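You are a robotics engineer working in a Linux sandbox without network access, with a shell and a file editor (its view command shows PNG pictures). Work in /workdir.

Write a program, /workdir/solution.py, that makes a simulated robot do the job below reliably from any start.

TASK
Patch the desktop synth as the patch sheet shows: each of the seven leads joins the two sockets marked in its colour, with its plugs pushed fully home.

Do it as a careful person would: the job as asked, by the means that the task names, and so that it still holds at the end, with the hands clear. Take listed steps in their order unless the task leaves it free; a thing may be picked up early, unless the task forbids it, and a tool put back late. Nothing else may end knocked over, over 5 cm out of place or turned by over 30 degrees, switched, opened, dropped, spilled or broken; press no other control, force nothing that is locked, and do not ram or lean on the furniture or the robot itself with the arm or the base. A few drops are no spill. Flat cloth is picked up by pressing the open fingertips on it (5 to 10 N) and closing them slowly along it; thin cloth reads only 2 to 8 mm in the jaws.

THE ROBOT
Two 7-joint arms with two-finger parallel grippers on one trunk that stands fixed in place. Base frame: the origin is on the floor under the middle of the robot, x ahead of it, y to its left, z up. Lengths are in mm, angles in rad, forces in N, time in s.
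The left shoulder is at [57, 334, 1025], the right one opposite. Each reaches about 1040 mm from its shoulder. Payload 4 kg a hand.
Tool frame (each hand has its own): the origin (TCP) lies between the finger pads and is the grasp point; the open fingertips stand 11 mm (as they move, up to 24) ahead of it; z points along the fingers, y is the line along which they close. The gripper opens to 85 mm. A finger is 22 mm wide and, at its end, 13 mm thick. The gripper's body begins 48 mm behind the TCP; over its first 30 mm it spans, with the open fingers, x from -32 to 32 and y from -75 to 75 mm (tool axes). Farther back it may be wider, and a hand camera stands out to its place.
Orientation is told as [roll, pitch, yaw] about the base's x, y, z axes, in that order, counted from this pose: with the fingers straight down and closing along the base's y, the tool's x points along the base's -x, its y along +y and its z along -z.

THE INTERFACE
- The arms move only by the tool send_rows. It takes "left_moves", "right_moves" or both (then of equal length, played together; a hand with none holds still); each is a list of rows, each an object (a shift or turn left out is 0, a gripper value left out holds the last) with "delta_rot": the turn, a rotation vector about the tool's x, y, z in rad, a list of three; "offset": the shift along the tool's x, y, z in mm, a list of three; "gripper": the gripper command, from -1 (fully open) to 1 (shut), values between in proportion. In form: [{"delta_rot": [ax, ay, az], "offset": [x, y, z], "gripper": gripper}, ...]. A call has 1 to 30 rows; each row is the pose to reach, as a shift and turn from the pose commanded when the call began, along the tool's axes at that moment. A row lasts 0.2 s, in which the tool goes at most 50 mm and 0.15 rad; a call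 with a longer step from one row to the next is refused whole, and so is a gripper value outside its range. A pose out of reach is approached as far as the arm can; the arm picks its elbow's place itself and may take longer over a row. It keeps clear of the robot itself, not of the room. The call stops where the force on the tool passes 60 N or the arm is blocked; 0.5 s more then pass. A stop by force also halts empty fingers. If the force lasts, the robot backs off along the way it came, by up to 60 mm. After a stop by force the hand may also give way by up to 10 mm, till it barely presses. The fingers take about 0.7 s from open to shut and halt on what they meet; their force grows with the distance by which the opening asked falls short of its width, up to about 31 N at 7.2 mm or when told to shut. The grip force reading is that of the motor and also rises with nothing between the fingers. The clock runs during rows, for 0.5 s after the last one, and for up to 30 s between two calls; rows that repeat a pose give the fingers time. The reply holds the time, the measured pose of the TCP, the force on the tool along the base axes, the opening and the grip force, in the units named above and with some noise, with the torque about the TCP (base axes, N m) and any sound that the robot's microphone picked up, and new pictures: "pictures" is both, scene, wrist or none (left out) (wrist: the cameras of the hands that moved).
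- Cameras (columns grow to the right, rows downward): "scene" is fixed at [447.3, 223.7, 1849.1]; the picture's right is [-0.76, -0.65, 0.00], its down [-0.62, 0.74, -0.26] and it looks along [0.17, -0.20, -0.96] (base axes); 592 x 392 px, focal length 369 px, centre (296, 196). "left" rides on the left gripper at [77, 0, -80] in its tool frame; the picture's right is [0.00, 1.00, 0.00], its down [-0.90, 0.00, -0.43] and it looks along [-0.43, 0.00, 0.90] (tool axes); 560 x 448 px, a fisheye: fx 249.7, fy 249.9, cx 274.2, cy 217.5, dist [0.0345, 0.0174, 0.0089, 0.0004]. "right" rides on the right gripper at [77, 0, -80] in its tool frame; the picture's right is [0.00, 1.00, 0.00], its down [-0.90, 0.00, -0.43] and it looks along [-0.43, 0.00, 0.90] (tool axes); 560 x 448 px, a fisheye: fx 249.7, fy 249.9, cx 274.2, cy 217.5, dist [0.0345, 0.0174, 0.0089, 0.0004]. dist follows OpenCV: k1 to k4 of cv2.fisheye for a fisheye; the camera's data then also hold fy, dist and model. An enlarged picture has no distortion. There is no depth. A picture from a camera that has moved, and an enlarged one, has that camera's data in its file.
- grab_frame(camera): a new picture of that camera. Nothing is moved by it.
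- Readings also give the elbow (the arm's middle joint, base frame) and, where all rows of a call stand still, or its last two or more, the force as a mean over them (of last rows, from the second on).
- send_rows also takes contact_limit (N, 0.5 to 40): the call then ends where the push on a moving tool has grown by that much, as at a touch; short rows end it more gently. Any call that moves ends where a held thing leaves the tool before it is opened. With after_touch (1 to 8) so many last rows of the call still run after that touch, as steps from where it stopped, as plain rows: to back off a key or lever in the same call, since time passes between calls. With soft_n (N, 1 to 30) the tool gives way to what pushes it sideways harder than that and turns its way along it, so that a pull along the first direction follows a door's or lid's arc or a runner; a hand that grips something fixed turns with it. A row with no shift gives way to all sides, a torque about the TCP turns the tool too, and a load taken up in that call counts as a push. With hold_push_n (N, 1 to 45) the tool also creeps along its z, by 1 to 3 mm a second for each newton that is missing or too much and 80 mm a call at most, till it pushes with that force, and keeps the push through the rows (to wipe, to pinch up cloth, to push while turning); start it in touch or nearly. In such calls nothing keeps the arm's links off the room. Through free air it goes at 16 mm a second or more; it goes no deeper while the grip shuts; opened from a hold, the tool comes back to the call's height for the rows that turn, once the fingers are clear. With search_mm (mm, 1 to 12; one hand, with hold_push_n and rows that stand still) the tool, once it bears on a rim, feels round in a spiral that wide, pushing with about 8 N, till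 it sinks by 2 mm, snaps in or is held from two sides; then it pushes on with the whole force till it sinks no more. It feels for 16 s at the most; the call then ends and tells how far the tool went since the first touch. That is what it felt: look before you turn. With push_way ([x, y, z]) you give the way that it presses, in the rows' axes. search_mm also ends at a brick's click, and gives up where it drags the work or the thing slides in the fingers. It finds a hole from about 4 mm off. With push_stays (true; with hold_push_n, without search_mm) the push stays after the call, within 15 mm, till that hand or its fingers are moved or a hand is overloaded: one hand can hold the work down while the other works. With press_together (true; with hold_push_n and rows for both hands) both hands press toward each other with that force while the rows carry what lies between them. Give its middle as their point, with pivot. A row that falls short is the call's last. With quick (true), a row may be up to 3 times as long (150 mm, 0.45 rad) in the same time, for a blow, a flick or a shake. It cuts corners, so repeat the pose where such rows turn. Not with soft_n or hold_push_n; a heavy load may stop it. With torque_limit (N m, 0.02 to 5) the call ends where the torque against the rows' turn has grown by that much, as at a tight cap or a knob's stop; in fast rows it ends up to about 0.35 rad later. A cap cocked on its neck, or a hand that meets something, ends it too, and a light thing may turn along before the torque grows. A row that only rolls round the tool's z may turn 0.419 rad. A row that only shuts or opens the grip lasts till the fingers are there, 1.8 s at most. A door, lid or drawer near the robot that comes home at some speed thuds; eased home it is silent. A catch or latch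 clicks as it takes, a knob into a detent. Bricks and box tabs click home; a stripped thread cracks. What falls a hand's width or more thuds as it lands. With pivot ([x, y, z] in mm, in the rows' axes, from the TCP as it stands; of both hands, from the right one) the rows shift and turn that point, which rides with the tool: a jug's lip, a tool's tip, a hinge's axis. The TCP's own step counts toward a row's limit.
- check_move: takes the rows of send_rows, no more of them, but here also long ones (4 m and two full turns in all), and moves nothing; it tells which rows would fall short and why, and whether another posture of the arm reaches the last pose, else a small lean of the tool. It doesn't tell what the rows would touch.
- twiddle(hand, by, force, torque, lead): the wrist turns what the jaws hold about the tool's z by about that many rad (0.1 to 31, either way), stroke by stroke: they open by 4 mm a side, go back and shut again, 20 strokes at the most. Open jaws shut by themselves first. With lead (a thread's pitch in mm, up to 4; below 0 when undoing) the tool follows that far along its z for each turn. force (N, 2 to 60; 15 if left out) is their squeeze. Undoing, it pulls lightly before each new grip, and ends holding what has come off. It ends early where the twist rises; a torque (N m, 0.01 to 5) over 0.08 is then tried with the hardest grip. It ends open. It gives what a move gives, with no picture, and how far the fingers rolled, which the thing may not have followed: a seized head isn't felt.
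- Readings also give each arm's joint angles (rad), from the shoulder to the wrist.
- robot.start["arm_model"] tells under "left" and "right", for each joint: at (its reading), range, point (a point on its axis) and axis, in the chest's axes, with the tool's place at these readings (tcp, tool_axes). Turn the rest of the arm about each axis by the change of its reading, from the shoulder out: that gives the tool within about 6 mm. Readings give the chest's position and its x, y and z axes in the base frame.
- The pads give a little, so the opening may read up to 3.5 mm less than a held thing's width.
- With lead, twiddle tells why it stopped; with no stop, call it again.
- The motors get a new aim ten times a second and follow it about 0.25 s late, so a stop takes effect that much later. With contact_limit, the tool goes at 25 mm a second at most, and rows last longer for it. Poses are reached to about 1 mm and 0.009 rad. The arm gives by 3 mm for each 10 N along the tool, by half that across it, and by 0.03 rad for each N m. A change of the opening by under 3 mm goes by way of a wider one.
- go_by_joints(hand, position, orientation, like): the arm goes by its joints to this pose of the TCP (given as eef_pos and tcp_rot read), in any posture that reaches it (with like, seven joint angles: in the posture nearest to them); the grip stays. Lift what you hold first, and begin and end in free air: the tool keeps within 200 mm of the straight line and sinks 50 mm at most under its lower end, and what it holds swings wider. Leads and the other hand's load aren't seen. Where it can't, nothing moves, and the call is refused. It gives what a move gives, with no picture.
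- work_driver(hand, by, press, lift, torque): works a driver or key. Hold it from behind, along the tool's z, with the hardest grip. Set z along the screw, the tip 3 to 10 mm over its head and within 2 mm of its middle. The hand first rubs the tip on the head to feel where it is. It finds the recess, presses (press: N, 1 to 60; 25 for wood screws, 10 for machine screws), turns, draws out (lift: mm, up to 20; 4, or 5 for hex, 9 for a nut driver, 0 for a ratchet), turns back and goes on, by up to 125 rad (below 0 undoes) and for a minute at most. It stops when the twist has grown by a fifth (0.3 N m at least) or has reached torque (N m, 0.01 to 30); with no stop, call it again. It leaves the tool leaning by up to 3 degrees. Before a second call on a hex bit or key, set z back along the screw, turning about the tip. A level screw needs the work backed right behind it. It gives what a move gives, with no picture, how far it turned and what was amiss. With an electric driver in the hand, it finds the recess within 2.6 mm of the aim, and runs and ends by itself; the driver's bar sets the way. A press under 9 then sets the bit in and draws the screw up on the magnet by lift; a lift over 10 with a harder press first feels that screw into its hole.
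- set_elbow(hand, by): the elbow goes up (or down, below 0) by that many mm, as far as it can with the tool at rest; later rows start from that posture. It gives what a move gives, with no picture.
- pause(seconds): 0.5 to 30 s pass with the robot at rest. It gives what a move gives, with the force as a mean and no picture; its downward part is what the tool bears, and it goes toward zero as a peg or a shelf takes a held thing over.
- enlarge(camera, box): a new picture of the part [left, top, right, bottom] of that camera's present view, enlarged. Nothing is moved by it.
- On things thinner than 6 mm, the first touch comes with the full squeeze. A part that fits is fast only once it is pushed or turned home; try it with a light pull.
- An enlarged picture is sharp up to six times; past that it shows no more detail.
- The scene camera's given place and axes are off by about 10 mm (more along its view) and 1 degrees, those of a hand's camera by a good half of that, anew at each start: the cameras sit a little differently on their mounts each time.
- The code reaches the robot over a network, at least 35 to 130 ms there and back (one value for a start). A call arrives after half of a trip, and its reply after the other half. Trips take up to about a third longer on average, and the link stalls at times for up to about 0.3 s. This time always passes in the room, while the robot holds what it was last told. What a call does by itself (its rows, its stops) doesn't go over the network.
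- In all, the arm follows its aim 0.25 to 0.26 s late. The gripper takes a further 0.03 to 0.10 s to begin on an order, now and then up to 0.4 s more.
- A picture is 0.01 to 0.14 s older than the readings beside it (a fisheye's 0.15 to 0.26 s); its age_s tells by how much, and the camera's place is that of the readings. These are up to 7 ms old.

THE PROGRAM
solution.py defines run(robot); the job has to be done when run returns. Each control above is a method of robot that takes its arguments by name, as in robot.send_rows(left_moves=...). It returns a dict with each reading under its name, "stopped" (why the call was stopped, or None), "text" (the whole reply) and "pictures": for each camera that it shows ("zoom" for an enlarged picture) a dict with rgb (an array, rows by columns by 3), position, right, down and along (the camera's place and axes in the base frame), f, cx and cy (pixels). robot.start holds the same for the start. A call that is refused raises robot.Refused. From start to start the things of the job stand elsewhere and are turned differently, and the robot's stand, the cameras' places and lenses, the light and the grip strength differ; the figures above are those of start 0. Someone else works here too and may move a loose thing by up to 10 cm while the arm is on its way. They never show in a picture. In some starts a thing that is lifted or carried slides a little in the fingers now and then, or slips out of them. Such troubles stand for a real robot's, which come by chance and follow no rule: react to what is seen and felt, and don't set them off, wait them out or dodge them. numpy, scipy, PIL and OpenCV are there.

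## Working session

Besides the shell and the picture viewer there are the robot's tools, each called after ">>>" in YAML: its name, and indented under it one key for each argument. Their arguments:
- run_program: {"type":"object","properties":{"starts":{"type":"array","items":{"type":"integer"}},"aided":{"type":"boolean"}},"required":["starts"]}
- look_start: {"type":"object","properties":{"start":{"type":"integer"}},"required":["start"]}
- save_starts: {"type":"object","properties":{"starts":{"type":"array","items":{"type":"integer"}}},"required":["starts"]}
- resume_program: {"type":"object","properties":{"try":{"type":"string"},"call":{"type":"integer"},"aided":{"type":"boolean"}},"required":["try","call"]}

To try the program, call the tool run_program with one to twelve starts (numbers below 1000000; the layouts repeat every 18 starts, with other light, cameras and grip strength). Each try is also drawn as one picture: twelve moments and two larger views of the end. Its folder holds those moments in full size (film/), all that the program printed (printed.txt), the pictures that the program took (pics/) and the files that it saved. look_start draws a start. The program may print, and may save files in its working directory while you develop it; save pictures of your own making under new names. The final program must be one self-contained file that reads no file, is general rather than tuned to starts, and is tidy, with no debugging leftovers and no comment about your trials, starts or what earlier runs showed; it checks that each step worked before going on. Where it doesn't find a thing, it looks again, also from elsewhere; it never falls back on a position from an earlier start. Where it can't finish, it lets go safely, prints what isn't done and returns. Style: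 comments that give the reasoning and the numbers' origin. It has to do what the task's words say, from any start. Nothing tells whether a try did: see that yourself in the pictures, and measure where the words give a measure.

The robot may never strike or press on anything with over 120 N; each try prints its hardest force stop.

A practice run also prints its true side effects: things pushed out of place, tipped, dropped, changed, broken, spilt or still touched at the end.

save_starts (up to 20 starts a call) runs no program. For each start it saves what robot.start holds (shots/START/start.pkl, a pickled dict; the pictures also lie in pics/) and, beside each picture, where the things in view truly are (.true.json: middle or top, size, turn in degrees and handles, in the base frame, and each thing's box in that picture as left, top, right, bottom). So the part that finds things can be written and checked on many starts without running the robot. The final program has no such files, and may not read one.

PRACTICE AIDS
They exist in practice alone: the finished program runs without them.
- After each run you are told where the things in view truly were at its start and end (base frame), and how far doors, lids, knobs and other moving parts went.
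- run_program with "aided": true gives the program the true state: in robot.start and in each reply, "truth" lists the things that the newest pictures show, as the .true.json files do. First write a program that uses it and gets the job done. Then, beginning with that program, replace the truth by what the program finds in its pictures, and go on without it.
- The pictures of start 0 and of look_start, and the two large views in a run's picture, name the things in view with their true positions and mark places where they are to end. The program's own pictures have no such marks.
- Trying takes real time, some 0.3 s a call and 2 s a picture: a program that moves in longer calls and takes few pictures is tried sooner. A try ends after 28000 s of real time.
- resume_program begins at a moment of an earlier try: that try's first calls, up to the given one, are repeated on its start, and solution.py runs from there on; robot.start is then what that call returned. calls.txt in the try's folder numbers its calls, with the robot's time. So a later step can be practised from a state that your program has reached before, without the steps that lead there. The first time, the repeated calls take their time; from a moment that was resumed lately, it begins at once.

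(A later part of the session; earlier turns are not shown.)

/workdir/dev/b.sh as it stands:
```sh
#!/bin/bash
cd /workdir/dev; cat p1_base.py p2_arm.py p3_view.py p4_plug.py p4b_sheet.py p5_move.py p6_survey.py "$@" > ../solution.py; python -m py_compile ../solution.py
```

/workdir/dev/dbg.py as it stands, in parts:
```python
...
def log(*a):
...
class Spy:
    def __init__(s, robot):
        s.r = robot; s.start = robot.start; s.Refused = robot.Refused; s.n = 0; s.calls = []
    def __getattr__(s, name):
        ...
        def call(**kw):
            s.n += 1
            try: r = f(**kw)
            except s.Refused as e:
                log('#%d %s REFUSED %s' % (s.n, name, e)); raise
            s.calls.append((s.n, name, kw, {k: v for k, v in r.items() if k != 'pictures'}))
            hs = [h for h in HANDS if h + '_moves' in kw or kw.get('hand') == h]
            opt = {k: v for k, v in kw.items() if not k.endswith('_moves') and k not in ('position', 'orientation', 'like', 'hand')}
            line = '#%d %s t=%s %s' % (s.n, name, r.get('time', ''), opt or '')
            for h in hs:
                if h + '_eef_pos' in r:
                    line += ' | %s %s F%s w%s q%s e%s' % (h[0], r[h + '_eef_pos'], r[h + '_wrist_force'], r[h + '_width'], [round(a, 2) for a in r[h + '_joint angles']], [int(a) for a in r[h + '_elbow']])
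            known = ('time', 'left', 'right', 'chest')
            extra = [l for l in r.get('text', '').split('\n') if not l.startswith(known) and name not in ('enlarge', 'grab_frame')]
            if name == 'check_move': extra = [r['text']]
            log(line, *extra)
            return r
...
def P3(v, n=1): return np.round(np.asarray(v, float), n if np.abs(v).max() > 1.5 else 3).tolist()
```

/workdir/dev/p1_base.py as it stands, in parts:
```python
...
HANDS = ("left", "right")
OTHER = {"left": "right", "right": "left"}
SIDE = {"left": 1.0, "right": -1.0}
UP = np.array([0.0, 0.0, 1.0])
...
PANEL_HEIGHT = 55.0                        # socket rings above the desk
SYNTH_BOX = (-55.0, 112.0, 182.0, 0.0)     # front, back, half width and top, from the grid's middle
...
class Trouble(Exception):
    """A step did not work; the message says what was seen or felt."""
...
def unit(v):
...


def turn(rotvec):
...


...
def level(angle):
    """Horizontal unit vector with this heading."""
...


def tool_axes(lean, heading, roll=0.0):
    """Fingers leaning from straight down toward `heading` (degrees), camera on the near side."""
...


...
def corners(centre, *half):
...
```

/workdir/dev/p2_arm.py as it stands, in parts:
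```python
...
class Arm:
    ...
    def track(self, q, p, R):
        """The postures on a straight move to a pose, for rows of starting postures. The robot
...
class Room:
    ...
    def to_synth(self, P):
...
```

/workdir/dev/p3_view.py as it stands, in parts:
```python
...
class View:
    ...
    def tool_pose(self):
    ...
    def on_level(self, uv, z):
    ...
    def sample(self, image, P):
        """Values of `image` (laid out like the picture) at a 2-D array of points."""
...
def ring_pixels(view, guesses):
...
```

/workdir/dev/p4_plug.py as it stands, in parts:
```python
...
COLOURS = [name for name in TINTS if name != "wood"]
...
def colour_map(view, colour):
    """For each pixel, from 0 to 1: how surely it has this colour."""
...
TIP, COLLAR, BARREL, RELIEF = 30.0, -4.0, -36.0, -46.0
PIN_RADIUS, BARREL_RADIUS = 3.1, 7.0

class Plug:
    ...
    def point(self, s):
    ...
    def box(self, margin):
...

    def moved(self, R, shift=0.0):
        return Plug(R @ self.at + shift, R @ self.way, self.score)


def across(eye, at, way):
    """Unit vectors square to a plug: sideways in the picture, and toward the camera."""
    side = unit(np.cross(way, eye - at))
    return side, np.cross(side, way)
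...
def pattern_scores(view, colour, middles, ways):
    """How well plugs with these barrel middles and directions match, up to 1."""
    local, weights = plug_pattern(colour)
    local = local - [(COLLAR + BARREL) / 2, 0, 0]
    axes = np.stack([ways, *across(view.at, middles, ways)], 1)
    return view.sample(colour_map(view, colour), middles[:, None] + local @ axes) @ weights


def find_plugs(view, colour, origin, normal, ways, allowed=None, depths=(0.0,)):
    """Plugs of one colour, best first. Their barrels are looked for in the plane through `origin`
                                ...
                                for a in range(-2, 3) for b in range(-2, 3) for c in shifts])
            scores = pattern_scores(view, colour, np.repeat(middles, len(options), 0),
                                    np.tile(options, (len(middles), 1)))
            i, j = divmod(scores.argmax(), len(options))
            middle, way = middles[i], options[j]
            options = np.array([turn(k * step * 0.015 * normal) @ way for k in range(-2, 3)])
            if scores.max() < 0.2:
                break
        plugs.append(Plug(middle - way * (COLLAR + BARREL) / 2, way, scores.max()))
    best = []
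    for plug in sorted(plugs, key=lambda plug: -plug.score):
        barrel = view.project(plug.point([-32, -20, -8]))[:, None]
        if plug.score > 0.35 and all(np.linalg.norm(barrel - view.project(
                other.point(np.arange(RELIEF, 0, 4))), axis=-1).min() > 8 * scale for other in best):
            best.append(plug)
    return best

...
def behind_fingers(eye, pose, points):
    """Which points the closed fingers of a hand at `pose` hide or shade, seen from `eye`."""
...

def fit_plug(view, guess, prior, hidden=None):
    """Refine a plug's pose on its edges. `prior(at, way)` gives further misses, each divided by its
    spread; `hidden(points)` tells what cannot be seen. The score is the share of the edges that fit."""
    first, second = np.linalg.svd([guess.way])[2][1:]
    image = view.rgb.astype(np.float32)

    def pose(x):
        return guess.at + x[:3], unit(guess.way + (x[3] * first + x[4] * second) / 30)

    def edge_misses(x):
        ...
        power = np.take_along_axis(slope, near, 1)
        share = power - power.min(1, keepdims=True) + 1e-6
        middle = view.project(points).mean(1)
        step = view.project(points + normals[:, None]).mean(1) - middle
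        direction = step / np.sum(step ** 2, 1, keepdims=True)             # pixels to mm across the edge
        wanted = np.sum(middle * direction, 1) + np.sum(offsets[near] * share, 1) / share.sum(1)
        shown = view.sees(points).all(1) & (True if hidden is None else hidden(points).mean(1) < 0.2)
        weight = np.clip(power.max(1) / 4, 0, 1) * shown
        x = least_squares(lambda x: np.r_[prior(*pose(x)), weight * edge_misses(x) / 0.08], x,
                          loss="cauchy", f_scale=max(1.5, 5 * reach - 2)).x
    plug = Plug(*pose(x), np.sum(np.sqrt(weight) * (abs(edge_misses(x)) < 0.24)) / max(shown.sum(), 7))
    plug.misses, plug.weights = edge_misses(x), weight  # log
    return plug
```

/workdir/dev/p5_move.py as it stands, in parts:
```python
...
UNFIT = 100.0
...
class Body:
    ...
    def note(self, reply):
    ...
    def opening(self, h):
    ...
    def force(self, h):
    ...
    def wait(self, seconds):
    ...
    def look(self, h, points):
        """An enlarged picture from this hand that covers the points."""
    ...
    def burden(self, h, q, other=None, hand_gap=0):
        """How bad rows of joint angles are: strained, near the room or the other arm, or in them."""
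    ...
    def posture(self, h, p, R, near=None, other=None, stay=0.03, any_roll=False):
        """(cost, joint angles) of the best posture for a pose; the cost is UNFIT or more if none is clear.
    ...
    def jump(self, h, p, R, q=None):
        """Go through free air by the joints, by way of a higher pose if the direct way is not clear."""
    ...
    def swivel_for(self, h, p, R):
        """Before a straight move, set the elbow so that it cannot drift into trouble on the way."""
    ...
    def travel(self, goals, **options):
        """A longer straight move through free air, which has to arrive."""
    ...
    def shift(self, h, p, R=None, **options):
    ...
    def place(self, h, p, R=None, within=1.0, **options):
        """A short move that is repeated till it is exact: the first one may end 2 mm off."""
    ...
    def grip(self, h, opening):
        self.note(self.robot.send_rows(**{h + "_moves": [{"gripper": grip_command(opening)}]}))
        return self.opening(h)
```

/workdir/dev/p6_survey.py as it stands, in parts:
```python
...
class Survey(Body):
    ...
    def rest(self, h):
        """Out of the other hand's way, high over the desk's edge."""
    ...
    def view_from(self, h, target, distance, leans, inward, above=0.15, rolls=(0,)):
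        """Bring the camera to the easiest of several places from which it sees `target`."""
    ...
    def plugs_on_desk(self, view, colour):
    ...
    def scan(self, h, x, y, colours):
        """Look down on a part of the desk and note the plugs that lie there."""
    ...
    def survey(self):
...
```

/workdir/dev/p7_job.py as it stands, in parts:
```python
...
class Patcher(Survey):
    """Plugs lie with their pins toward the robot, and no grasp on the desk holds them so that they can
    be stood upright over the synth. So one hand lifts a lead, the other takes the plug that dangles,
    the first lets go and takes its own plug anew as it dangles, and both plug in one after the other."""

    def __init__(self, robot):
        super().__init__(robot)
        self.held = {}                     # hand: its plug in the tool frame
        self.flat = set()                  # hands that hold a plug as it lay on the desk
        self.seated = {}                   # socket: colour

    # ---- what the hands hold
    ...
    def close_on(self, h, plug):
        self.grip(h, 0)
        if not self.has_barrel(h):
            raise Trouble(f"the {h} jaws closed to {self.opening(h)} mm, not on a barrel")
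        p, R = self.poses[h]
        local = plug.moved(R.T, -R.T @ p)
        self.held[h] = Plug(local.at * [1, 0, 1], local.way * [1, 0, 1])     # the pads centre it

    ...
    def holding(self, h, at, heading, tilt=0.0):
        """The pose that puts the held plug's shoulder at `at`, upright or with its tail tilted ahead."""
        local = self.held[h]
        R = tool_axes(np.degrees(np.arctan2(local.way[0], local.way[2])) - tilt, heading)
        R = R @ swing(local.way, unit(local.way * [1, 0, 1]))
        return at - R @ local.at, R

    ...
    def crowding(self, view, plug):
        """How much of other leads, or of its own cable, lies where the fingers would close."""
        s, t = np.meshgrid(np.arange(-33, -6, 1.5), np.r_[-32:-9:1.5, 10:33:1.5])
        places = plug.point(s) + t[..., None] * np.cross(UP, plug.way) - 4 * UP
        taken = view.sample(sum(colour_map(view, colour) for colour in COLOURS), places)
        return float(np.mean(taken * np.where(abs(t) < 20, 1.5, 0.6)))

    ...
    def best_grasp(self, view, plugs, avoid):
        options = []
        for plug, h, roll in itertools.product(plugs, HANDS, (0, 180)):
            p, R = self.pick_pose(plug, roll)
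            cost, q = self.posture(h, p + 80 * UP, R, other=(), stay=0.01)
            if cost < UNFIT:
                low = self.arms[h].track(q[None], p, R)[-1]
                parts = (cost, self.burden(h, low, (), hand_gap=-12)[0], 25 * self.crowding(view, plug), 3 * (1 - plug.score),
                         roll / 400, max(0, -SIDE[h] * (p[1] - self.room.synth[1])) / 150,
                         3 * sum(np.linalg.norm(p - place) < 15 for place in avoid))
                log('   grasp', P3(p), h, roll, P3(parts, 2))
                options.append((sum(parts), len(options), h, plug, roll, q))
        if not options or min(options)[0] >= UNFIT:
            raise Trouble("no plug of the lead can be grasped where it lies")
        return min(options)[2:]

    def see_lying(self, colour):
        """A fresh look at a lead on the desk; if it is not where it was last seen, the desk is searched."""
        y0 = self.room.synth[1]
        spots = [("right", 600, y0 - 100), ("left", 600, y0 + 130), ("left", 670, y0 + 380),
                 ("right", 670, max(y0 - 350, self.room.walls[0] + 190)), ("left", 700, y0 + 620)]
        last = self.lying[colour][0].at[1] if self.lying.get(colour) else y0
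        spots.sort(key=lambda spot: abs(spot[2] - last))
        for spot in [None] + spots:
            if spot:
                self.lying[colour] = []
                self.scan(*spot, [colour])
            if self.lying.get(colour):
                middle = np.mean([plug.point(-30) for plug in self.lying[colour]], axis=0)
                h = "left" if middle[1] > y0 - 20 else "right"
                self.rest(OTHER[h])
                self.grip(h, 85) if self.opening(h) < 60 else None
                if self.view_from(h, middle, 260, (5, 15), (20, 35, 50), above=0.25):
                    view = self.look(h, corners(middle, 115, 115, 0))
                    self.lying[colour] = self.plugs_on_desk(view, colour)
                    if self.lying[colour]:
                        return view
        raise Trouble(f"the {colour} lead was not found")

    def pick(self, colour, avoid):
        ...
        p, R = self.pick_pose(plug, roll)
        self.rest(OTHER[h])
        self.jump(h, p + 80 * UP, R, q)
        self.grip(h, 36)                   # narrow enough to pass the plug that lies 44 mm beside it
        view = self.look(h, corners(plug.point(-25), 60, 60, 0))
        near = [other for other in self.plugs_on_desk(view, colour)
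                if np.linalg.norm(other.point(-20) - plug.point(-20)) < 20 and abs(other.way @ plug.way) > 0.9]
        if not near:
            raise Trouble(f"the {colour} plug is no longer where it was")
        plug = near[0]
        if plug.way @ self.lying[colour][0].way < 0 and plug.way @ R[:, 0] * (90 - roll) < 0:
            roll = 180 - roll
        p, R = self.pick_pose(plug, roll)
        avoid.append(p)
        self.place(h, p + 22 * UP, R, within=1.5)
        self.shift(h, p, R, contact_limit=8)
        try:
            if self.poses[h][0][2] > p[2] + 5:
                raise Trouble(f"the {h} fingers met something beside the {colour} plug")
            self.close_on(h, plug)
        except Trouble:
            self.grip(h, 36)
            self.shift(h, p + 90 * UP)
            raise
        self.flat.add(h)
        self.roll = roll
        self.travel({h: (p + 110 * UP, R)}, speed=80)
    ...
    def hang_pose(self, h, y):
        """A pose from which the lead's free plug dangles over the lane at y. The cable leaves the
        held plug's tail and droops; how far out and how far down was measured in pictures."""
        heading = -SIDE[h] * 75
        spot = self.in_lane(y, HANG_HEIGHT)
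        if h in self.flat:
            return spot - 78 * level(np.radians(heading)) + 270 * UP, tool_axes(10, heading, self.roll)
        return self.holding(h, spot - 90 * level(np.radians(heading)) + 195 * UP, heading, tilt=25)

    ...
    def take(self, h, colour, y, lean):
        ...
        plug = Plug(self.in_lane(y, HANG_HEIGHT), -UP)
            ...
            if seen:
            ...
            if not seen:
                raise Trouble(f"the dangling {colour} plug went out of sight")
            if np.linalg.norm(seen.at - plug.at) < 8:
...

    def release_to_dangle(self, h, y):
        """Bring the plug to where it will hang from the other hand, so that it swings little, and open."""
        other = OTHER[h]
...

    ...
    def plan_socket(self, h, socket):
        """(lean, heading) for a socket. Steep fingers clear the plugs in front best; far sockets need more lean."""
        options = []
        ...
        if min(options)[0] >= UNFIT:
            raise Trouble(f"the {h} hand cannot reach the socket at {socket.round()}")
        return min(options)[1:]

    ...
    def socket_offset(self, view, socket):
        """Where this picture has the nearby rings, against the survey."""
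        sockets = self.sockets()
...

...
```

View /workdir/v/a.png

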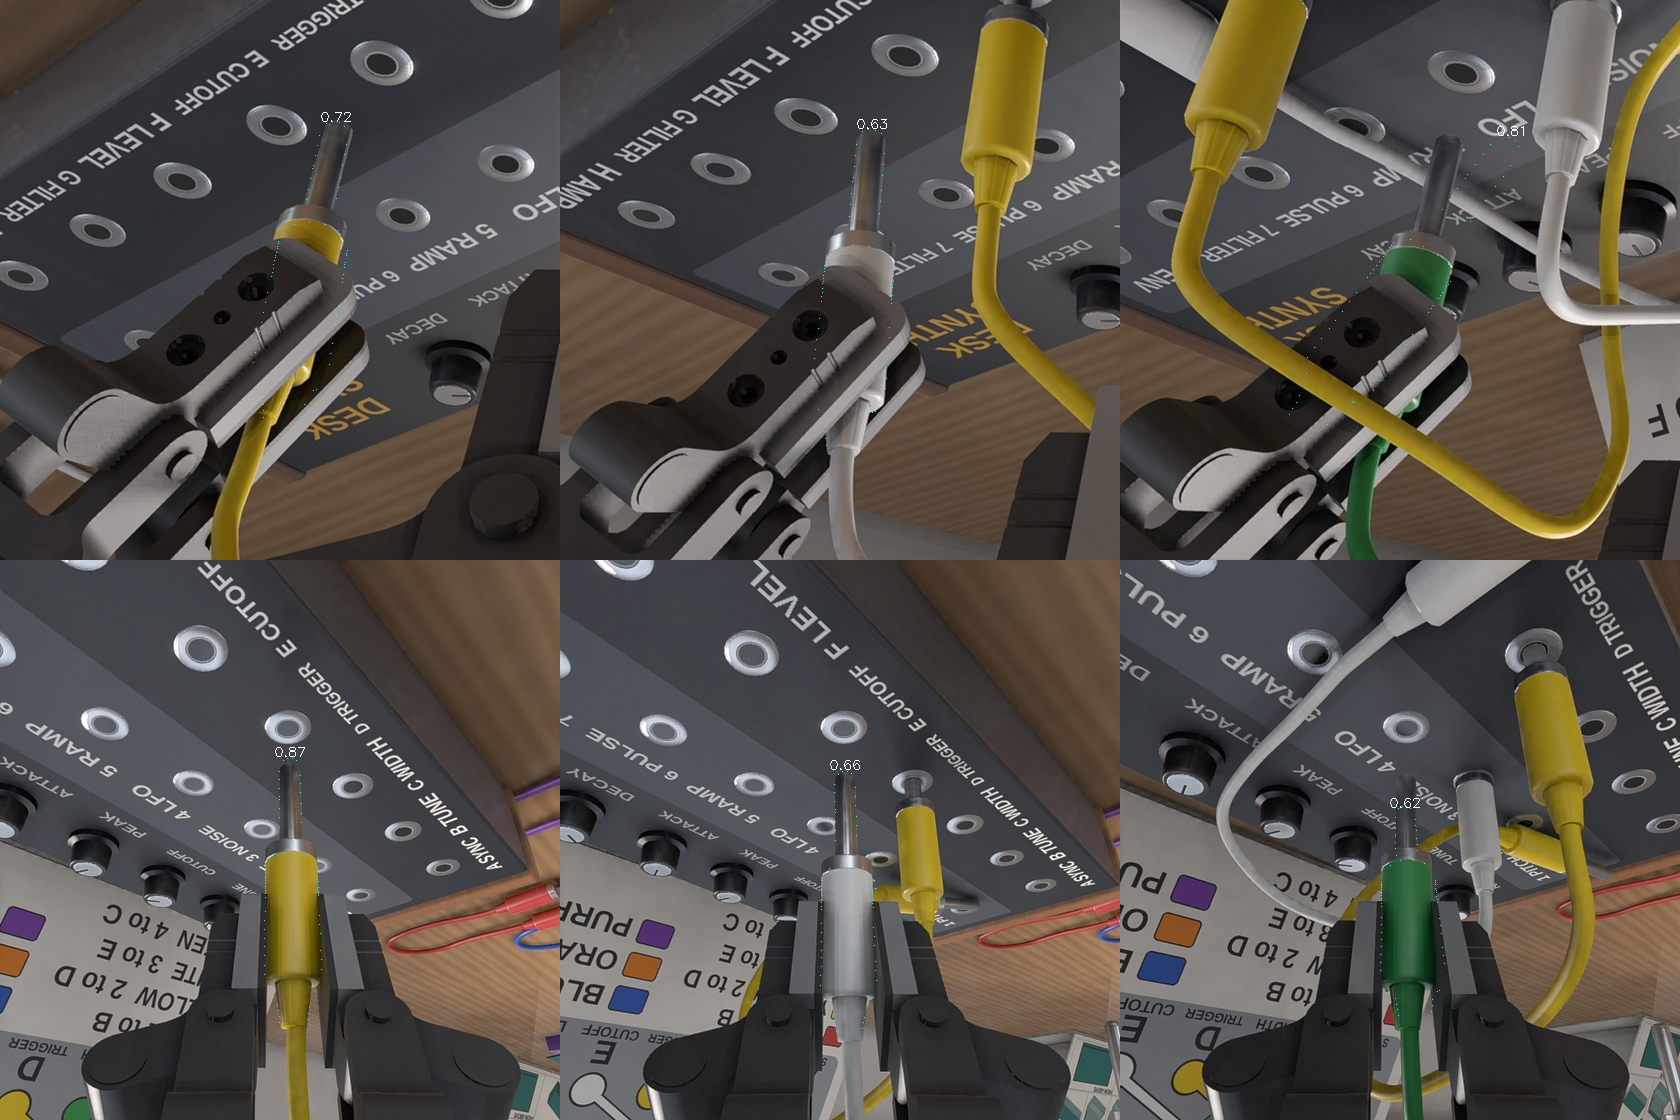

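```bash
cd /workdir/dev; python - <<'E'
s=open('p4_plug.py').read()
s=s.replace('''        x = least_squares(lambda x: np.r_[prior(*pose(x)), weight * edge_misses(x) / 0.08], x,
                          loss="cauchy", f_scale=max(1.5, 5 * reach - 2)).x
''','''        wide = max(1.5, 5 * reach - 2)     # an edge that is far off is another thing's and counts little
        x = least_squares(lambda x: np.r_[prior(*pose(x)), wide * soften(weight * edge_misses(x) / 0.1 / wide)], x).x
''')
s=s.replace('''def fit_plug(view, guess''','''def soften(misses):
    return np.sign(misses) * np.sqrt(np.log1p(misses ** 2))


def fit_plug(view, guess''')
s=s.replace('''    def moved(self, R, shift=0.0):
        return Plug(R @ self.at + shift, R @ self.way, self.score)
''','''    def moved(self, R, shift=0.0):
        return Plug(R @ self.at + shift, R @ self.way, self.score)

    def pointed(self, way):
        """The plug turned to this direction about the middle of its barrel."""
        return Plug(self.point(MIDDLE) - MIDDLE * unit(way), way, self.score)
''')
s=s.replace('PIN_RADIUS, BARREL_RADIUS = 3.1, 7.0','MIDDLE = (COLLAR + BARREL) / 2\nPIN_RADIUS, BARREL_RADIUS = 3.1, 7.0')
s=s.replace('[(COLLAR + BARREL) / 2, 0, 0]','[MIDDLE, 0, 0]').replace('way * (COLLAR + BARREL) / 2','way * MIDDLE')
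open('p4_plug.py','w').write(s)
E
cat > p7_hand.py <<'E'
# --------------------------------------------------------------------------- taking leads

# The closed pads reach from 14 mm behind the TCP to 23.5 mm ahead of it and are 22 mm wide.
PAD_CORNER = np.array([11.0, 0.0, 23.5])
PAD_AT = np.array([0.0, 0.0, 15.0])        # where an upright plug's axis crosses the pads
PAD_ON = -26.0                             # that place on the plug: the fingertips end 13 mm above the socket
PICK_HEIGHT = 25.0                         # TCP over the desk: the fingertips stay 1.5 mm clear of it
BARREL_WIDTHS = (12.0, 15.3)               # readings with nothing but a barrel in the jaws
HANG_HEIGHT = 60.0                         # shoulder of a dangling plug over the desk: the pin clears other leads
CARRY_HEIGHT = 110.0                       # shoulder over the sockets: the pin passes over the other plugs
LANE = -103.0                              # the free strip in front of the synth, from the grid's middle


class Handler(Survey):
    """Plugs lie with their pins toward the robot, and no grasp on the desk holds them so that they can
    be stood upright over the synth. So one hand lifts a lead, the other takes the plug that dangles,
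    and the first lets go and takes its own plug anew as it dangles."""

    def __init__(self, robot):
        super().__init__(robot)
        self.held = {}                     # hand: its plug in the tool frame; score 0 marks a doubtful hold
        self.tried = []                    # places where a grasp on the desk has been tried

    # ---- what the hands hold

    def has_barrel(self, h):
        return BARREL_WIDTHS[0] < self.opening(h) < BARREL_WIDTHS[1]

    def close_on(self, h, plug):
        self.grip(h, 0)
        if not self.has_barrel(h):
            raise Trouble(f"the {h} jaws closed to {self.opening(h)} mm, not on a barrel")
        p, R = self.poses[h]
        local = plug.moved(R.T, -R.T @ p)
        self.held[h] = Plug(local.at * [1, 0, 1], local.way * [1, 0, 1], 1.0)     # the pads centre it

    def let_go(self, h, opening):
        self.grip(h, opening)
        self.held.pop(h, None)

    def check_holds(self, colour):
        """The opening tells whether a plug has slid on to its thin end or out of the jaws."""
        for h in list(self.held):
            if self.opening(h) < 1.0:
                below = np.r_[self.poses[h][0][:2], self.room.desk]
                self.lying[colour] = [Plug(below, UP)]
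                del self.held[h]
            elif not self.has_barrel(h):
                self.held[h].score = 0.0

    def pitch(self, h):
        """Degrees between the fingers and the held plug; 90 or -90 as picked from the desk."""
        return np.degrees(np.arctan2(*self.held[h].way[[0, 2]]))

    def well_held(self, h):
        """At a usable angle, with 10 mm of barrel between the pads and the fingertips behind the collar."""
        if h not in self.held or not self.held[h].score:
            return False
        plug = self.held[h]
        gripped = np.all(abs(plug.point(np.arange(BARREL, COLLAR))) < PAD_CORNER + [0, 5, 0], 1).sum()
        return 24 < self.pitch(h) < 54 and gripped >= 10 and (PAD_CORNER - plug.at) @ plug.way < COLLAR

    def plug_in_hand(self, h):
        p, R = self.poses[h]
        return self.held[h].moved(R, p)

    def holding(self, h, at, heading, tilt=0.0):
        """The pose that puts the held plug's shoulder at `at`, upright or with its tail tilted ahead."""
        R = tool_axes(self.pitch(h) - tilt, heading)
        return at - R @ self.held[h].at, R

    def in_lane(self, y, height):
        x0, y0, _, yaw = self.room.synth
        return np.array([x0 + LANE - np.clip(y - y0, -190, 190) * np.tan(yaw), y, self.room.desk + height])

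    def back_off(self, h, distance):
        p, R = self.poses[h]
        self.shift(h, p - distance * R[:, 2], speed=70)

    # ---- picking a lead up

    def crowding(self, view, plug):
        """How much of other leads, or of its own cable, lies where the fingers would close."""
        s, t = np.meshgrid(np.arange(-33, -6, 1.5), np.r_[-32:-9:1.5, 10:33:1.5])
        places = plug.point(s) + t[..., None] * np.cross(UP, plug.way) - 4 * UP
        taken = view.sample(sum(colour_map(view, colour) for colour in COLOURS), places)
        return float(np.mean(taken * np.where(abs(t) < 20, 1.5, 0.6)))

    def pick_pose(self, plug, roll):
        tail = np.degrees(np.arctan2(-plug.way[1], -plug.way[0]))
        return np.r_[plug.point(MIDDLE)[:2], self.room.desk + PICK_HEIGHT], tool_axes(0, tail, roll)

    def best_grasp(self, view, plugs):
        options = []
        for plug, h, roll in itertools.product(plugs, HANDS, (0, 180)):
            p, R = self.pick_pose(plug, roll)
            cost, q = self.posture(h, p + 80 * UP, R, other=(), stay=0.01)
            if cost < UNFIT:
                low = self.arms[h].track(q[None], p, R)[-1]
                parts = (cost, self.burden(h, low, (), hand_gap=-12)[0], 25 * self.crowding(view, plug),
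                         3 * (1 - plug.score), roll / 400, max(0, -SIDE[h] * (p[1] - self.room.synth[1])) / 150,
                         3 * sum(np.linalg.norm(p - place) < 15 for place in self.tried))
                log('   grasp', P3(p), h, roll, P3(parts, 2))
                options.append((sum(parts), len(options), h, plug, roll, q))
        if not options or min(options)[0] >= UNFIT:
            raise Trouble("no plug of the lead can be grasped where it lies")
        return min(options)[2:]

    def see_lying(self, colour):
        """A fresh look at a lead on the desk; if it is not where it was last seen, the desk is searched."""
        y0 = self.room.synth[1]
        spots = [("right", 600, y0 - 100), ("left", 600, y0 + 130), ("left", 670, y0 + 380),
                 ("right", 670, max(y0 - 350, self.room.walls[0] + 190)), ("left", 700, y0 + 620)]
        last = self.lying[colour][0].at[1] if self.lying.get(colour) else y0
        spots.sort(key=lambda spot: abs(spot[2] - last))
        for spot in [None] + spots:
            if spot:
                self.lying[colour] = []
                self.scan(*spot, [colour])
            if self.lying.get(colour):
                middle = np.mean([plug.point(-30) for plug in self.lying[colour]], axis=0)
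                h = "left" if middle[1] > y0 - 20 else "right"
                self.rest(OTHER[h])
                self.open_wide(h)
                if self.view_from(h, middle, 260, (5, 15), (20, 35, 50), above=0.25):
                    view = self.look(h, corners(middle, 115, 115, 0))
                    self.lying[colour] = self.plugs_on_desk(view, colour)
                    if self.lying[colour]:
                        return view
        raise Trouble(f"the {colour} lead was not found")

    def pick(self, colour):
        """Take one plug from the desk, from straight above, and lift it."""
        view = self.see_lying(colour)
        h, chosen, roll, q = self.best_grasp(view, self.lying[colour])
        p, R = self.pick_pose(chosen, roll)
        self.tried.append(p)
        self.rest(OTHER[h])
        self.jump(h, p + 80 * UP, R, q)
        self.grip(h, 36)                   # narrow enough to pass the plug that lies 44 mm beside it
        view = self.look(h, corners(chosen.point(-25), 65, 65, 0))
        near = [plug for plug in self.plugs_on_desk(view, colour) if abs(plug.way @ chosen.way) > 0.9
                and np.linalg.norm(plug.point(MIDDLE) - chosen.point(MIDDLE)) < 20]
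        if not near:
            raise Trouble(f"the {colour} plug is no longer where it was")
        plug = near[0]
        p, R = self.pick_pose(plug.pointed(plug.way * np.sign(plug.way @ chosen.way)), roll)
        self.place(h, p + 22 * UP, R, within=1.5)
        self.shift(h, p, R, contact_limit=8)
        try:
            if self.poses[h][0][2] > p[2] + 5:
                raise Trouble(f"the {h} fingers met something beside the {colour} plug")
            self.close_on(h, plug)
        except Trouble:
            self.grip(h, 36)
            self.back_off(h, 90)
            raise
        self.travel({h: (p + 110 * UP, R)}, speed=80)

    # ---- from hand to hand

    def lean_pose(self, h, p, lean, heading):
        """A pose with the held plug's tail toward the heading, whichever way round it was picked."""
        return p, tool_axes(lean, heading, 180 * (self.pitch(h) < 0))

    def hang_pose(self, h, y, higher=0.0):
        """A pose from which the lead's free plug dangles over the lane at y. The cable leaves the
        held plug's tail and droops; how far out and how far down was measured in pictures."""
        heading = -SIDE[h] * 75
        spot, ahead = self.in_lane(y, HANG_HEIGHT + higher), level(np.radians(heading))
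        if abs(self.pitch(h)) > 65:
            return self.lean_pose(h, spot - 78 * ahead + 270 * UP, 10, heading)
        return self.holding(h, spot - 90 * ahead + 195 * UP, heading, tilt=25)

    def over_synth(self, h):
        x, y, _ = self.room.to_synth(self.plug_in_hand(h).at)
        return x > SYNTH_BOX[0] - 10 and abs(y) < SYNTH_BOX[2] + 10

    def bring_to_lane(self, h, y):
        """Raise the lead till it hangs free before it is carried along the desk."""
        here, R = self.poses[h]
        stop = np.clip(here[1] - SIDE[h] * 40, self.room.walls[0] + 240, 520)
        if self.over_synth(h):
            self.travel({h: (np.r_[here[0] - 40, here[1], self.room.desk + 390], R)}, speed=70)
            poses = [self.hang_pose(h, y, higher=110)]
        elif abs(stop - y) > 60 and here[2] < self.room.desk + 230:
            poses = [self.hang_pose(h, stop)]
        else:
            poses = []
        for p, R in poses + [self.hang_pose(h, y)]:
            if np.linalg.norm(self.poses[h][0] - p) < 8:
                continue
            if self.swivel_for(h, p, R) < 12:
                self.travel({h: (p, R)}, speed=100)
            else:
                self.jump(h, p, R)

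    def see_hanging(self, h, colour, guess, margin, plane=None):
        """The dangling plug, and the normal of the plane in which this picture shows it. One picture
        hardly tells the lean toward the camera, so the `plane` from a picture taken aside is used too."""
        view = self.look(h, guess.box(margin))
        origin = guess.point(MIDDLE)
        normal = unit((origin - view.at) * [1, 1, 0])
        ways = [turn(angle * normal) @ -UP for angle in np.radians([-24, -12, 0, 12, 24])]
        found = find_plugs(view, colour, origin, normal, ways, depths=np.linspace(-1, 1, 7) * 1.3 * margin,
                           allowed=lambda places: np.linalg.norm(places - origin, axis=1) < 1.7 * margin + 20)
        fits = []
        for plug in found[:3]:
            fit = fit_plug(view, plug, lambda at, way: way[:2] / 0.1)
            if plane is not None:
                way = np.cross(plane, across(view.at, fit.at, fit.way)[0])
                fit = fit_plug(view, fit.pointed(way * -np.sign(way[2])),
                               lambda at, way: np.r_[way[:2] / 0.1, way @ plane / 0.008])
            fits.append(fit)
        log('  hanging', h, [(P3(f.point(PAD_ON)), P3(f.way), round(float(p.score), 2), round(float(f.score), 2)) for p, f in zip(found, fits)], truth(self, colour))
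        scores = [plug.score + fit.score for plug, fit in zip(found, fits)]
        if not found or max(scores) < 1.2:
            return None, None
        fit = fits[np.argmax(scores)]
        return fit, across(view.at, fit.at, fit.way)[0]

    def find_hanging(self, h, colour, y, lean):
        """Look for the dangling plug from the outer side, some 35 degrees off the way the hand will come."""
        guess = Plug(self.in_lane(y, HANG_HEIGHT), -UP)
        for inward, back, aside, margin in ((22, 105, 115, 55), (22, 125, 115, 65), (30, 170, 90, 95)):
            R = tool_axes(lean, self.heading(h, guess.at, inward))
            self.jump(h, guess.point(PAD_ON) - back * R[:, 2] + SIDE[h] * aside * R[:, 1], R)
            self.wait(1.5)                 # the swing dies down
            plug, plane = self.see_hanging(h, colour, guess, margin)
            if plug:
                return plug, plane
        return None, None

    def take(self, h, colour, y, lean, plug, plane):
        """Grasp the dangling plug with leaning fingers, the camera below them, once it hangs still."""
        heading = self.heading(h, self.in_lane(y, 0), 22)
        ahead, short, still = level(np.radians(heading)), 32.0, 6.0
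        for _ in range(9):
            # The cable keeps some of its bend. Where that bows toward the hand, the pin points ahead,
            # and the hand has to lean farther or its body would push the cable away.
            bow = np.degrees(np.arcsin(np.clip(plug.way @ ahead, -0.17, 0.17)))
            R = tool_axes(min(lean + max(0.8 * bow, 0), 48) + bow, heading)
            p = plug.point(PAD_ON) - R @ (PAD_AT + [-0.5 * short, 0, short])
            self.travel({h: (p, R)}, opening=56, speed=90)
            seen, _ = self.see_hanging(h, colour, plug, 20, plane)
            if not seen:
                raise Trouble(f"the dangling {colour} plug went out of sight")
            moved = seen.point(PAD_ON) - plug.point(PAD_ON)
            if short:
                plug, was_still, still = seen, np.linalg.norm(moved) < still, 3.0
                if was_still:
                    short = 0.0
                else:
                    self.wait(1.3)
            elif np.linalg.norm(moved) < 4:
                p = seen.point(PAD_ON) - R @ PAD_AT
                if np.linalg.norm(self.poses[h][0] - p) > 2.5:
                    self.shift(h, p, R)
                return self.close_on(h, seen)
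            else:
                lean, short = lean + 5 * (moved @ ahead > 3), 32.0
        raise Trouble(f"the dangling {colour} plug does not keep still")

    def take_dangling(self, colour, y, leans):
        (holder,) = self.held
        h = OTHER[holder]
        if np.linalg.norm(self.poses[holder][0] - self.hang_pose(holder, y)[0]) > 30:
            self.rest(h)
            self.bring_to_lane(holder, y)
        self.open_wide(h)
        plug, plane = self.find_hanging(h, colour, y, leans[h])
        if not plug:
            self.check_holds(colour)
            self.put_down(y)
            raise Trouble(f"no {colour} plug was seen dangling")
        try:
            self.take(h, colour, y, leans[h], plug, plane)
        except Trouble:
            self.grip(h, 85)
            self.back_off(h, 70)
            raise

    def carry(self, y):
        """Both hands, each with a plug, side by side over the lane."""
        self.travel({h: self.holding(h, self.in_lane(y + SIDE[h] * 62, PANEL_HEIGHT + CARRY_HEIGHT + 20),
                                     self.heading(h, self.in_lane(y, 0), 22)) for h in HANDS}, speed=90)

    def release_to_dangle(self, h, y):
        """Bring the plug to where it will hang from the other hand, so that it swings little, and open."""
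        if any(map(self.over_synth, HANDS)):
            self.carry(y)
        heading = self.heading(h, self.in_lane(y, 0), 25)
        p, R = self.lean_pose(h, self.in_lane(y, HANG_HEIGHT + 45) - 15 * level(np.radians(heading)), 35, heading)
        self.travel({h: (p - 18 * R[:, 2], R), OTHER[h]: self.hang_pose(OTHER[h], y)}, speed=90)
        self.let_go(h, 85)
        self.back_off(h, 60)

    def put_down(self, y):
        """Lay the lead that is in the hands along the lane."""
        if len(self.held) == 2:
            self.release_to_dangle(max(HANDS, key=lambda h: abs(self.pitch(h))), y)
        for h in list(self.held):
            self.rest(OTHER[h])
            self.bring_to_lane(h, y)
            low = self.in_lane(y + SIDE[h] * 150, PICK_HEIGHT + 3) - [15, 0, 0]
            self.travel({h: (low + 70 * UP, self.poses[h][1])}, speed=80)
            self.shift(h, low, contact_limit=4)
            self.let_go(h, 40)
            self.back_off(h, 110)


E
cat > p8_job.py <<'E'
# --------------------------------------------------------------------------- plugging in

ENTRY_DEPTH = 13.0                         # the pin slides freely for 19 mm, then meets the contact spring
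PUSH = 24.0                                # N; the spring gives at about 15 N


class Patcher(Handler):
    """Plugs the leads in, one plug after the other, and puts right what went wrong on the way."""

    def __init__(self, robot):
        super().__init__(robot)
        self.seated = {}                   # socket: colour of the plug that is home in it

    # ---- planning

    def sockets_of(self, colour):
        """Each hand serves the socket on its side."""
        return dict(zip(HANDS, sorted(self.patch[colour], key=lambda k: -self.sockets()[k][1])))

    def lead_order(self):
        """The lane is cleared first; else the order in which the hands pass over the fewest plugs."""
        places, costs = self.sockets(), {}
        for early, late in itertools.permutations(COLOURS, 2):
            costs[early, late] = 5.0 * any(abs(self.room.to_synth(plug.at)[1]) < SYNTH_BOX[2]
                                           for plug in self.lying.get(late, []))
            for (h, k), j in itertools.product(self.sockets_of(late).items(), self.patch[early]):
                back, aside, _ = (places[k] - places[j]) @ turn(-SIDE[h] * 0.7 * UP)
                costs[early, late] += (10 < back < 130) * np.exp(-(aside / 28) ** 2)
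        return min(itertools.permutations(COLOURS),
                   key=lambda order: sum(costs[pair] for pair in itertools.combinations(order, 2)))

    def plan_socket(self, h, k):
        """(lean, heading) for a socket. Steep fingers clear the plugs in front best; far sockets need more lean."""
        socket, options = self.sockets()[k], []
        for lean, inward in itertools.product((34, 37, 40, 43, 46), (15, 22, 30, 40)):
            heading = self.heading(h, socket, inward)
            R = tool_axes(lean, heading)
            p = socket - PAD_ON * UP - R @ PAD_AT
            cost = max(self.posture(h, p + [8, -SIDE[h] * 5, z], R, other=(), stay=0)[0] for z in (0, CARRY_HEIGHT))
            options.append((cost + 0.04 * (lean - 34) + 0.01 * abs(-SIDE[h] * heading - 40), lean, heading))
        if min(options)[0] >= UNFIT:
            raise Trouble(f"the {h} hand cannot reach the socket at {socket.round()}")
        return min(options)[1:]

    # ---- looking

    def measure_in_hand(self, h, colour, view):
        """The plug may have slid between the pads. Its pitch there is hard to see and is left as it was."""
        p, R = view.tool_pose()
        old = self.held[h]
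        slides = np.array(list(itertools.product(np.arange(-14, 14.1), np.arange(-6, 6.1, 1.5))))
        shifts = slides @ [old.way, np.cross([0, 1, 0], old.way)]
        scores = pattern_scores(view, colour, (old.point(MIDDLE) + shifts) @ R.T + p,
                                np.tile(R @ old.way, (len(shifts), 1)))
        slid = old.moved(np.eye(3), shifts[np.argmax(scores - np.sum((slides / [40, 20]) ** 2, 1))])
        fits = []
        for start in (old, slid):
            def prior(at, way):
                return np.r_[((at - p) @ R - start.at * [1, 0, 1]) / [1.5, 1, 1.5], (way @ R - old.way) / 0.008]
            fit = fit_plug(view, start.moved(R, p), prior, lambda points: behind_fingers(view.at, (p, R), points))
            fits.append(fit.moved(R.T, -R.T @ p))
        log('  in hand', h, P3(old.at), P3(old.way), '->', [(P3(k.at), P3(k.way), round(float(k.score), 2)) for k in fits], truth(self, colour))
        fit = fits[int(fits[1].score > fits[0].score + 0.1)]
        self.held[h] = Plug(fit.at, fit.way * [1, 0, 1], fit.score * (fit.score > 0.4))

    def socket_offset(self, view, socket):
        """Where this picture has the nearby rings, against the survey."""
        sockets = self.sockets()
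        near = [k for k in range(16) if k not in self.seated and np.linalg.norm(sockets[k] - socket) < 65]
        seen = ring_pixels(view, sockets[near])
        offsets = [view.on_level(uv, socket[2]) - sockets[near[k]] for k, uv in seen.items()]
        log('  rings', [P3(o[:2]) for o in offsets])
        return np.median(offsets, axis=0) if offsets else np.zeros(3)

    def standing_height(self, view, colour, socket):
        """How far a plug's shoulder stands over this socket; None if no plug is seen upright there."""
        tries = np.array(list(itertools.product((-1, 0, 1), (-1, 0, 1), np.arange(-4, 28, 0.5))))
        scores = pattern_scores(view, colour, socket + tries - MIDDLE * UP, np.tile(-UP, (len(tries), 1)))
        fits = [fit_plug(view, Plug(socket + start, -UP),
                         lambda at, way: np.r_[(at - socket)[:2] / 0.4, way[:2] / 0.005],
                         lambda points: points[..., 2] < socket[2] + 1)
                for start in (np.zeros(3), tries[scores > scores.max() - 0.02].mean(0))]
        log('  standing', colour, round(float(scores.max()), 2), P3(tries[scores > scores.max() - 0.02].mean(0)), [(P3(f.at - socket), round(float(f.score), 2)) for f in fits], truth(self, colour))
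        fit = fits[int(fits[1].score > fits[0].score)]
        return fit.at[2] - socket[2] if fit.score > 0.4 else None

    # ---- one plug

    def depth(self, h, socket):
        return socket[2] - self.plug_in_hand(h).point(TIP)[2]

    def sink(self, h, distance, step, **options):
        """Straight down in short rows, till the force stops it."""
        down = self.poses[h][1].T @ -UP
        rows = [{"offset": (k * down).tolist()} for k in np.linspace(0, distance, int(abs(distance) / step) + 2)[1:]]
        return self.note(self.robot.send_rows(**{h + "_moves": rows}, **options))

    def enter(self, h, aim, heading):
        """Find the hole by light touches. The funnel takes a pin that is 3 mm off, and what is least
        sure is the pitch in the pads: 4 degrees of it move the tip by 3.5 mm."""
        measured = self.held[h]
        for pitch, aside in ((0, 0), (4, 0), (-4, 0), (8, 0), (-8, 0), (0, 2.5), (0, -2.5)):
            self.held[h] = measured.pointed(turn([0, np.radians(pitch), 0]) @ measured.way)
            p, R = self.holding(h, aim + (TIP + 4) * UP, heading)
            self.place(h, p + aside * R[:, 1], R, within=0.8, speed=40)
            self.sink(h, 4 + ENTRY_DEPTH, 2.5, contact_limit=7)
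            log('  entered', pitch, aside, P3(self.plug_in_hand(h).at - aim), P3(self.force(h)))
            if not self.has_barrel(h):
                break
            if self.depth(h, aim) > 7:
                return True
            self.shift(h, p + 2 * UP, speed=40)
        self.held[h] = Plug(measured.at, measured.way, 0.0)
        return False

    def grasp_standing(self, h, plug, lean, heading):
        R = tool_axes(lean, heading)
        self.place(h, plug.point(PAD_ON) - R @ PAD_AT, R, within=0.8, speed=40)
        self.close_on(h, plug)

    def press_home(self, h, colour, socket, lean, heading):
        """Push till the plug snaps in, and see that it is down. A plug that is held askew jams;
        then the fingers take it anew as it stands in the socket."""
        snapped = False
        for attempt in range(4):
            # The arm yields 0.7 mm for each newton, so the rows go far enough to build the force up.
            reply = self.sink(h, TIP - self.depth(h, socket) + 35, 3.0, contact_limit=PUSH + 3 * attempt, **push_mode(self))
            snapped |= "snap" in reply.get("heard", "")
            log('  pushed', h, colour, P3(self.plug_in_hand(h).at - socket), P3(self.force(h)), 'snap', snapped, 'pitch', round(self.pitch(h)), 'heading', round(heading))
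            if self.depth(h, socket) < ENTRY_DEPTH:
                return False
            felt = max(TIP - self.depth(h, socket), 0)
            self.let_go(h, 28)
            seen = self.standing_height(self.look(h, Plug(socket, -UP).box(14)), colour, socket)
            height = felt if seen is None else seen
            if height < (2.5 if snapped else 1.5 if attempt else -np.inf):
                return True
            self.grasp_standing(h, Plug(socket + height * UP, -UP), lean, heading)
        return False

    def leave(self, h):
        """Draw the open fingers back out of the cables, feeling for a snag."""
        p, R = self.poses[h]
        self.shift(h, p - 45 * R[:, 2], contact_limit=8)
        self.travel({h: (p - 120 * R[:, 2] + 20 * UP, R)}, speed=70)

    def lift_out(self, h, socket, heading):
        self.sink(h, -self.depth(h, socket) - 40, 3.0, contact_limit=40)
        if self.depth(h, socket) > -3:
            raise Trouble("the plug does not come out of its socket")
        self.travel({h: self.holding(h, socket + CARRY_HEIGHT * UP, heading)}, speed=60)

    def insert(self, h, colour, k, lean, heading):
        socket = self.sockets()[k]
        self.travel({h: self.holding(h, socket + (TIP + 22) * UP, heading)}, speed=70)
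        view = self.look(h, np.vstack([self.plug_in_hand(h).box(14), corners(socket, 30, 45, 0)]))
        self.measure_in_hand(h, colour, view)
        # The camera's error along its view is mostly shared by the plug and the rings.
        offset, ahead = self.socket_offset(view, socket), level(np.radians(heading))
        aim = socket + offset - 0.6 * ahead * (offset @ ahead)
        if not (self.well_held(h) and self.enter(h, aim, heading)
                and self.press_home(h, colour, aim, lean, heading)):
            self.held[h].score = 0.0
            self.lift_out(h, socket, heading)
            raise Trouble(f"the {colour} plug did not go into its socket")
        self.seated[k] = colour
        self.leave(h)

    def reach_standing(self, h, colour, k, lean, heading):
        """Grasp a plug that stands in a socket."""
        socket, R = self.sockets()[k], tool_axes(lean, heading)
        p = socket - PAD_ON * UP - R @ PAD_AT
        self.grip(h, 28)
        self.jump(h, p - 120 * R[:, 2] + 20 * UP, R)
        self.travel({h: (p - 45 * R[:, 2], R)}, speed=70)
        height = self.standing_height(self.look(h, Plug(socket, -UP).box(16)), colour, socket)
        try:
            if height is None:
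                raise Trouble(f"no {colour} plug is seen in its socket")
            if self.shift(h, p + height * UP, R, contact_limit=8)["stopped"]:
                raise Trouble(f"the {h} fingers met something beside the {colour} plug")
            self.grasp_standing(h, Plug(socket + height * UP, -UP), lean, heading)
        except Trouble:
            self.grip(h, 28)
            self.leave(h)
            raise

    # ---- one lead

    def beside(self, h, socket, heading):
        """Where a hand waits with its plug while the other one works at `socket`: the hands need
        115 mm between them, and the cable reaches that far."""
        return self.holding(h, socket + [-15, SIDE[h] * 118, CARRY_HEIGHT], heading)

    def plug_in(self, colour, hands, sockets, plans):
        """Plug the next plug in; with two to go, the hand that waits is the one nearer the robot's middle."""
        spots = {h: self.sockets()[k] for h, k in sockets.items()}
        h = hands[0] if len(hands) == 1 else HANDS[int(spots["left"][1] + spots["right"][1] > 0)]
        goals = {h: self.holding(h, spots[h] + CARRY_HEIGHT * UP, plans[h][1])}
        if len(hands) == 1:
            self.rest(OTHER[h])
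        else:
            if not all(map(self.over_synth, HANDS)):
                self.carry(np.mean([self.plug_in_hand(k).at[1] for k in HANDS]))
            goals[OTHER[h]] = self.beside(OTHER[h], spots[h], plans[OTHER[h]][1])
        self.travel(goals, speed=90)
        self.insert(h, colour, sockets[h], *plans[h])

    def unplug(self, h, colour, sockets, plans):
        """The lead's other plug was lost or is badly held; this one is drawn to get at it again."""
        other, socket = OTHER[h], self.sockets()[sockets[h]]
        if other in self.held:
            self.travel({other: self.beside(other, socket, plans[other][1])}, speed=70)
        else:
            self.rest(other)
        self.reach_standing(h, colour, sockets[h], *plans[h])
        del self.seated[sockets[h]]
        self.lift_out(h, socket, plans[h][1])

    def patch_lead(self, colour):
        """Take whatever step the lead's present state calls for, till both its plugs are home."""
        sockets = self.sockets_of(colour)
        plans = {h: self.plan_socket(h, k) for h, k in sockets.items()}
        y = np.clip(self.sockets()[self.patch[colour], 1].mean(), -120, 120)
        log('LEAD', colour, sockets, plans, 't', self.state['time'])
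        self.tried, troubles = [], 0
        for _ in range(40):
            self.check_holds(colour)
            to_go = [h for h in HANDS if sockets[h] not in self.seated]
            unready = [h for h in to_go if not self.well_held(h)]
            if not to_go or troubles > 7:
                break
            try:
                if not unready:
                    self.plug_in(colour, to_go, sockets, plans)
                elif len(to_go) == 1:
                    self.unplug(OTHER[to_go[0]], colour, sockets, plans)
                elif not self.held:
                    self.pick(colour)
                elif len(self.held) == 1:
                    self.take_dangling(colour, y, {h: plans[h][0] for h in HANDS})
                else:
                    self.release_to_dangle(max(unready, key=lambda h: abs(self.pitch(h))), y)
            except Trouble as trouble:
                troubles += 1
                log('TROUBLE', colour, trouble, 't', self.state['time'])
        self.put_down(y)
        return not to_go


E
python - <<'E'
s=open('p5_move.py').read()
s=s.replace('''        return self.opening(h)

''','''        return self.opening(h)

    def open_wide(self, h):
        if self.opening(h) < 80:
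            self.grip(h, 85)

''',1) if s.count('        return self.opening(h)\n\n')==1 else print('count?')
open('p5_move.py','w').write(s)
s=open('dbg.py').read()
s=s.replace("            s.calls.append(","            if 'truth' in r: s.truth = r['truth']\n            s.calls.append(").replace("s.calls = []","s.calls = []; s.truth = []")
s+='''def truth(b, colour):
    return ' '.join('T%s/%s' % ([int(k) for k in t['centre']], t.get('tilt')) for t in b.robot.truth if t['name'] == colour + ' synth plug')
'''
open('dbg.py','w').write(s)
E
cat > e7.py <<'E'
_N = [0]
def push_mode(b):
    _N[0] += 1
    return {'soft_n': 3} if _N[0] % 3 == 0 else {}
def run(robot):
    b = Patcher(Spy(robot))
    try:
        b.survey()
        log('synth', b.room.synth.round(3).tolist(), round(b.misfit, 2), 'wall', b.room.walls[0], b.patch)
        log('mounts', [(m.error.round(2).tolist(), m.cast.round(3).tolist()) for m in b.mounts.values()])
        order = b.lead_order()
        log('lying', {c: len(p) for c, p in b.lying.items()}, order)
        for c in order:
            log('RESULT', c, b.patch_lead(c))
        for h in HANDS: b.rest(h)
        for h, dy in (('left', 70), ('right', -70)):
            b.rest(OTHER[h]); b.open_wide(h)
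            b.view_from(h, b.room.synth[:3] + [0, dy, 20], 260, (20, 28), (0, 15), above=0.15)
            v = b.look(h, corners(b.room.synth[:3] + [0, 0, 25], 40, 165, 25))
            for k, c in b.seated.items(): b.standing_height(v, c, b.sockets()[k])
        for h in HANDS: b.rest(h)
    except Exception: log(_tb.format_exc())
    b.robot.enlarge(camera='scene', box=[150, 60, 450, 300])
    _pk.dump(b.robot.calls, open('calls.pkl', 'wb'))
E
./b.sh p7_hand.py p8_job.py dbg.py e7.py; cd ..; python -m pyflakes solution.py 2>&1 | head; wc -l solution.py
```

```text
python3.13: No module named pyflakes
1645 solution.py
```

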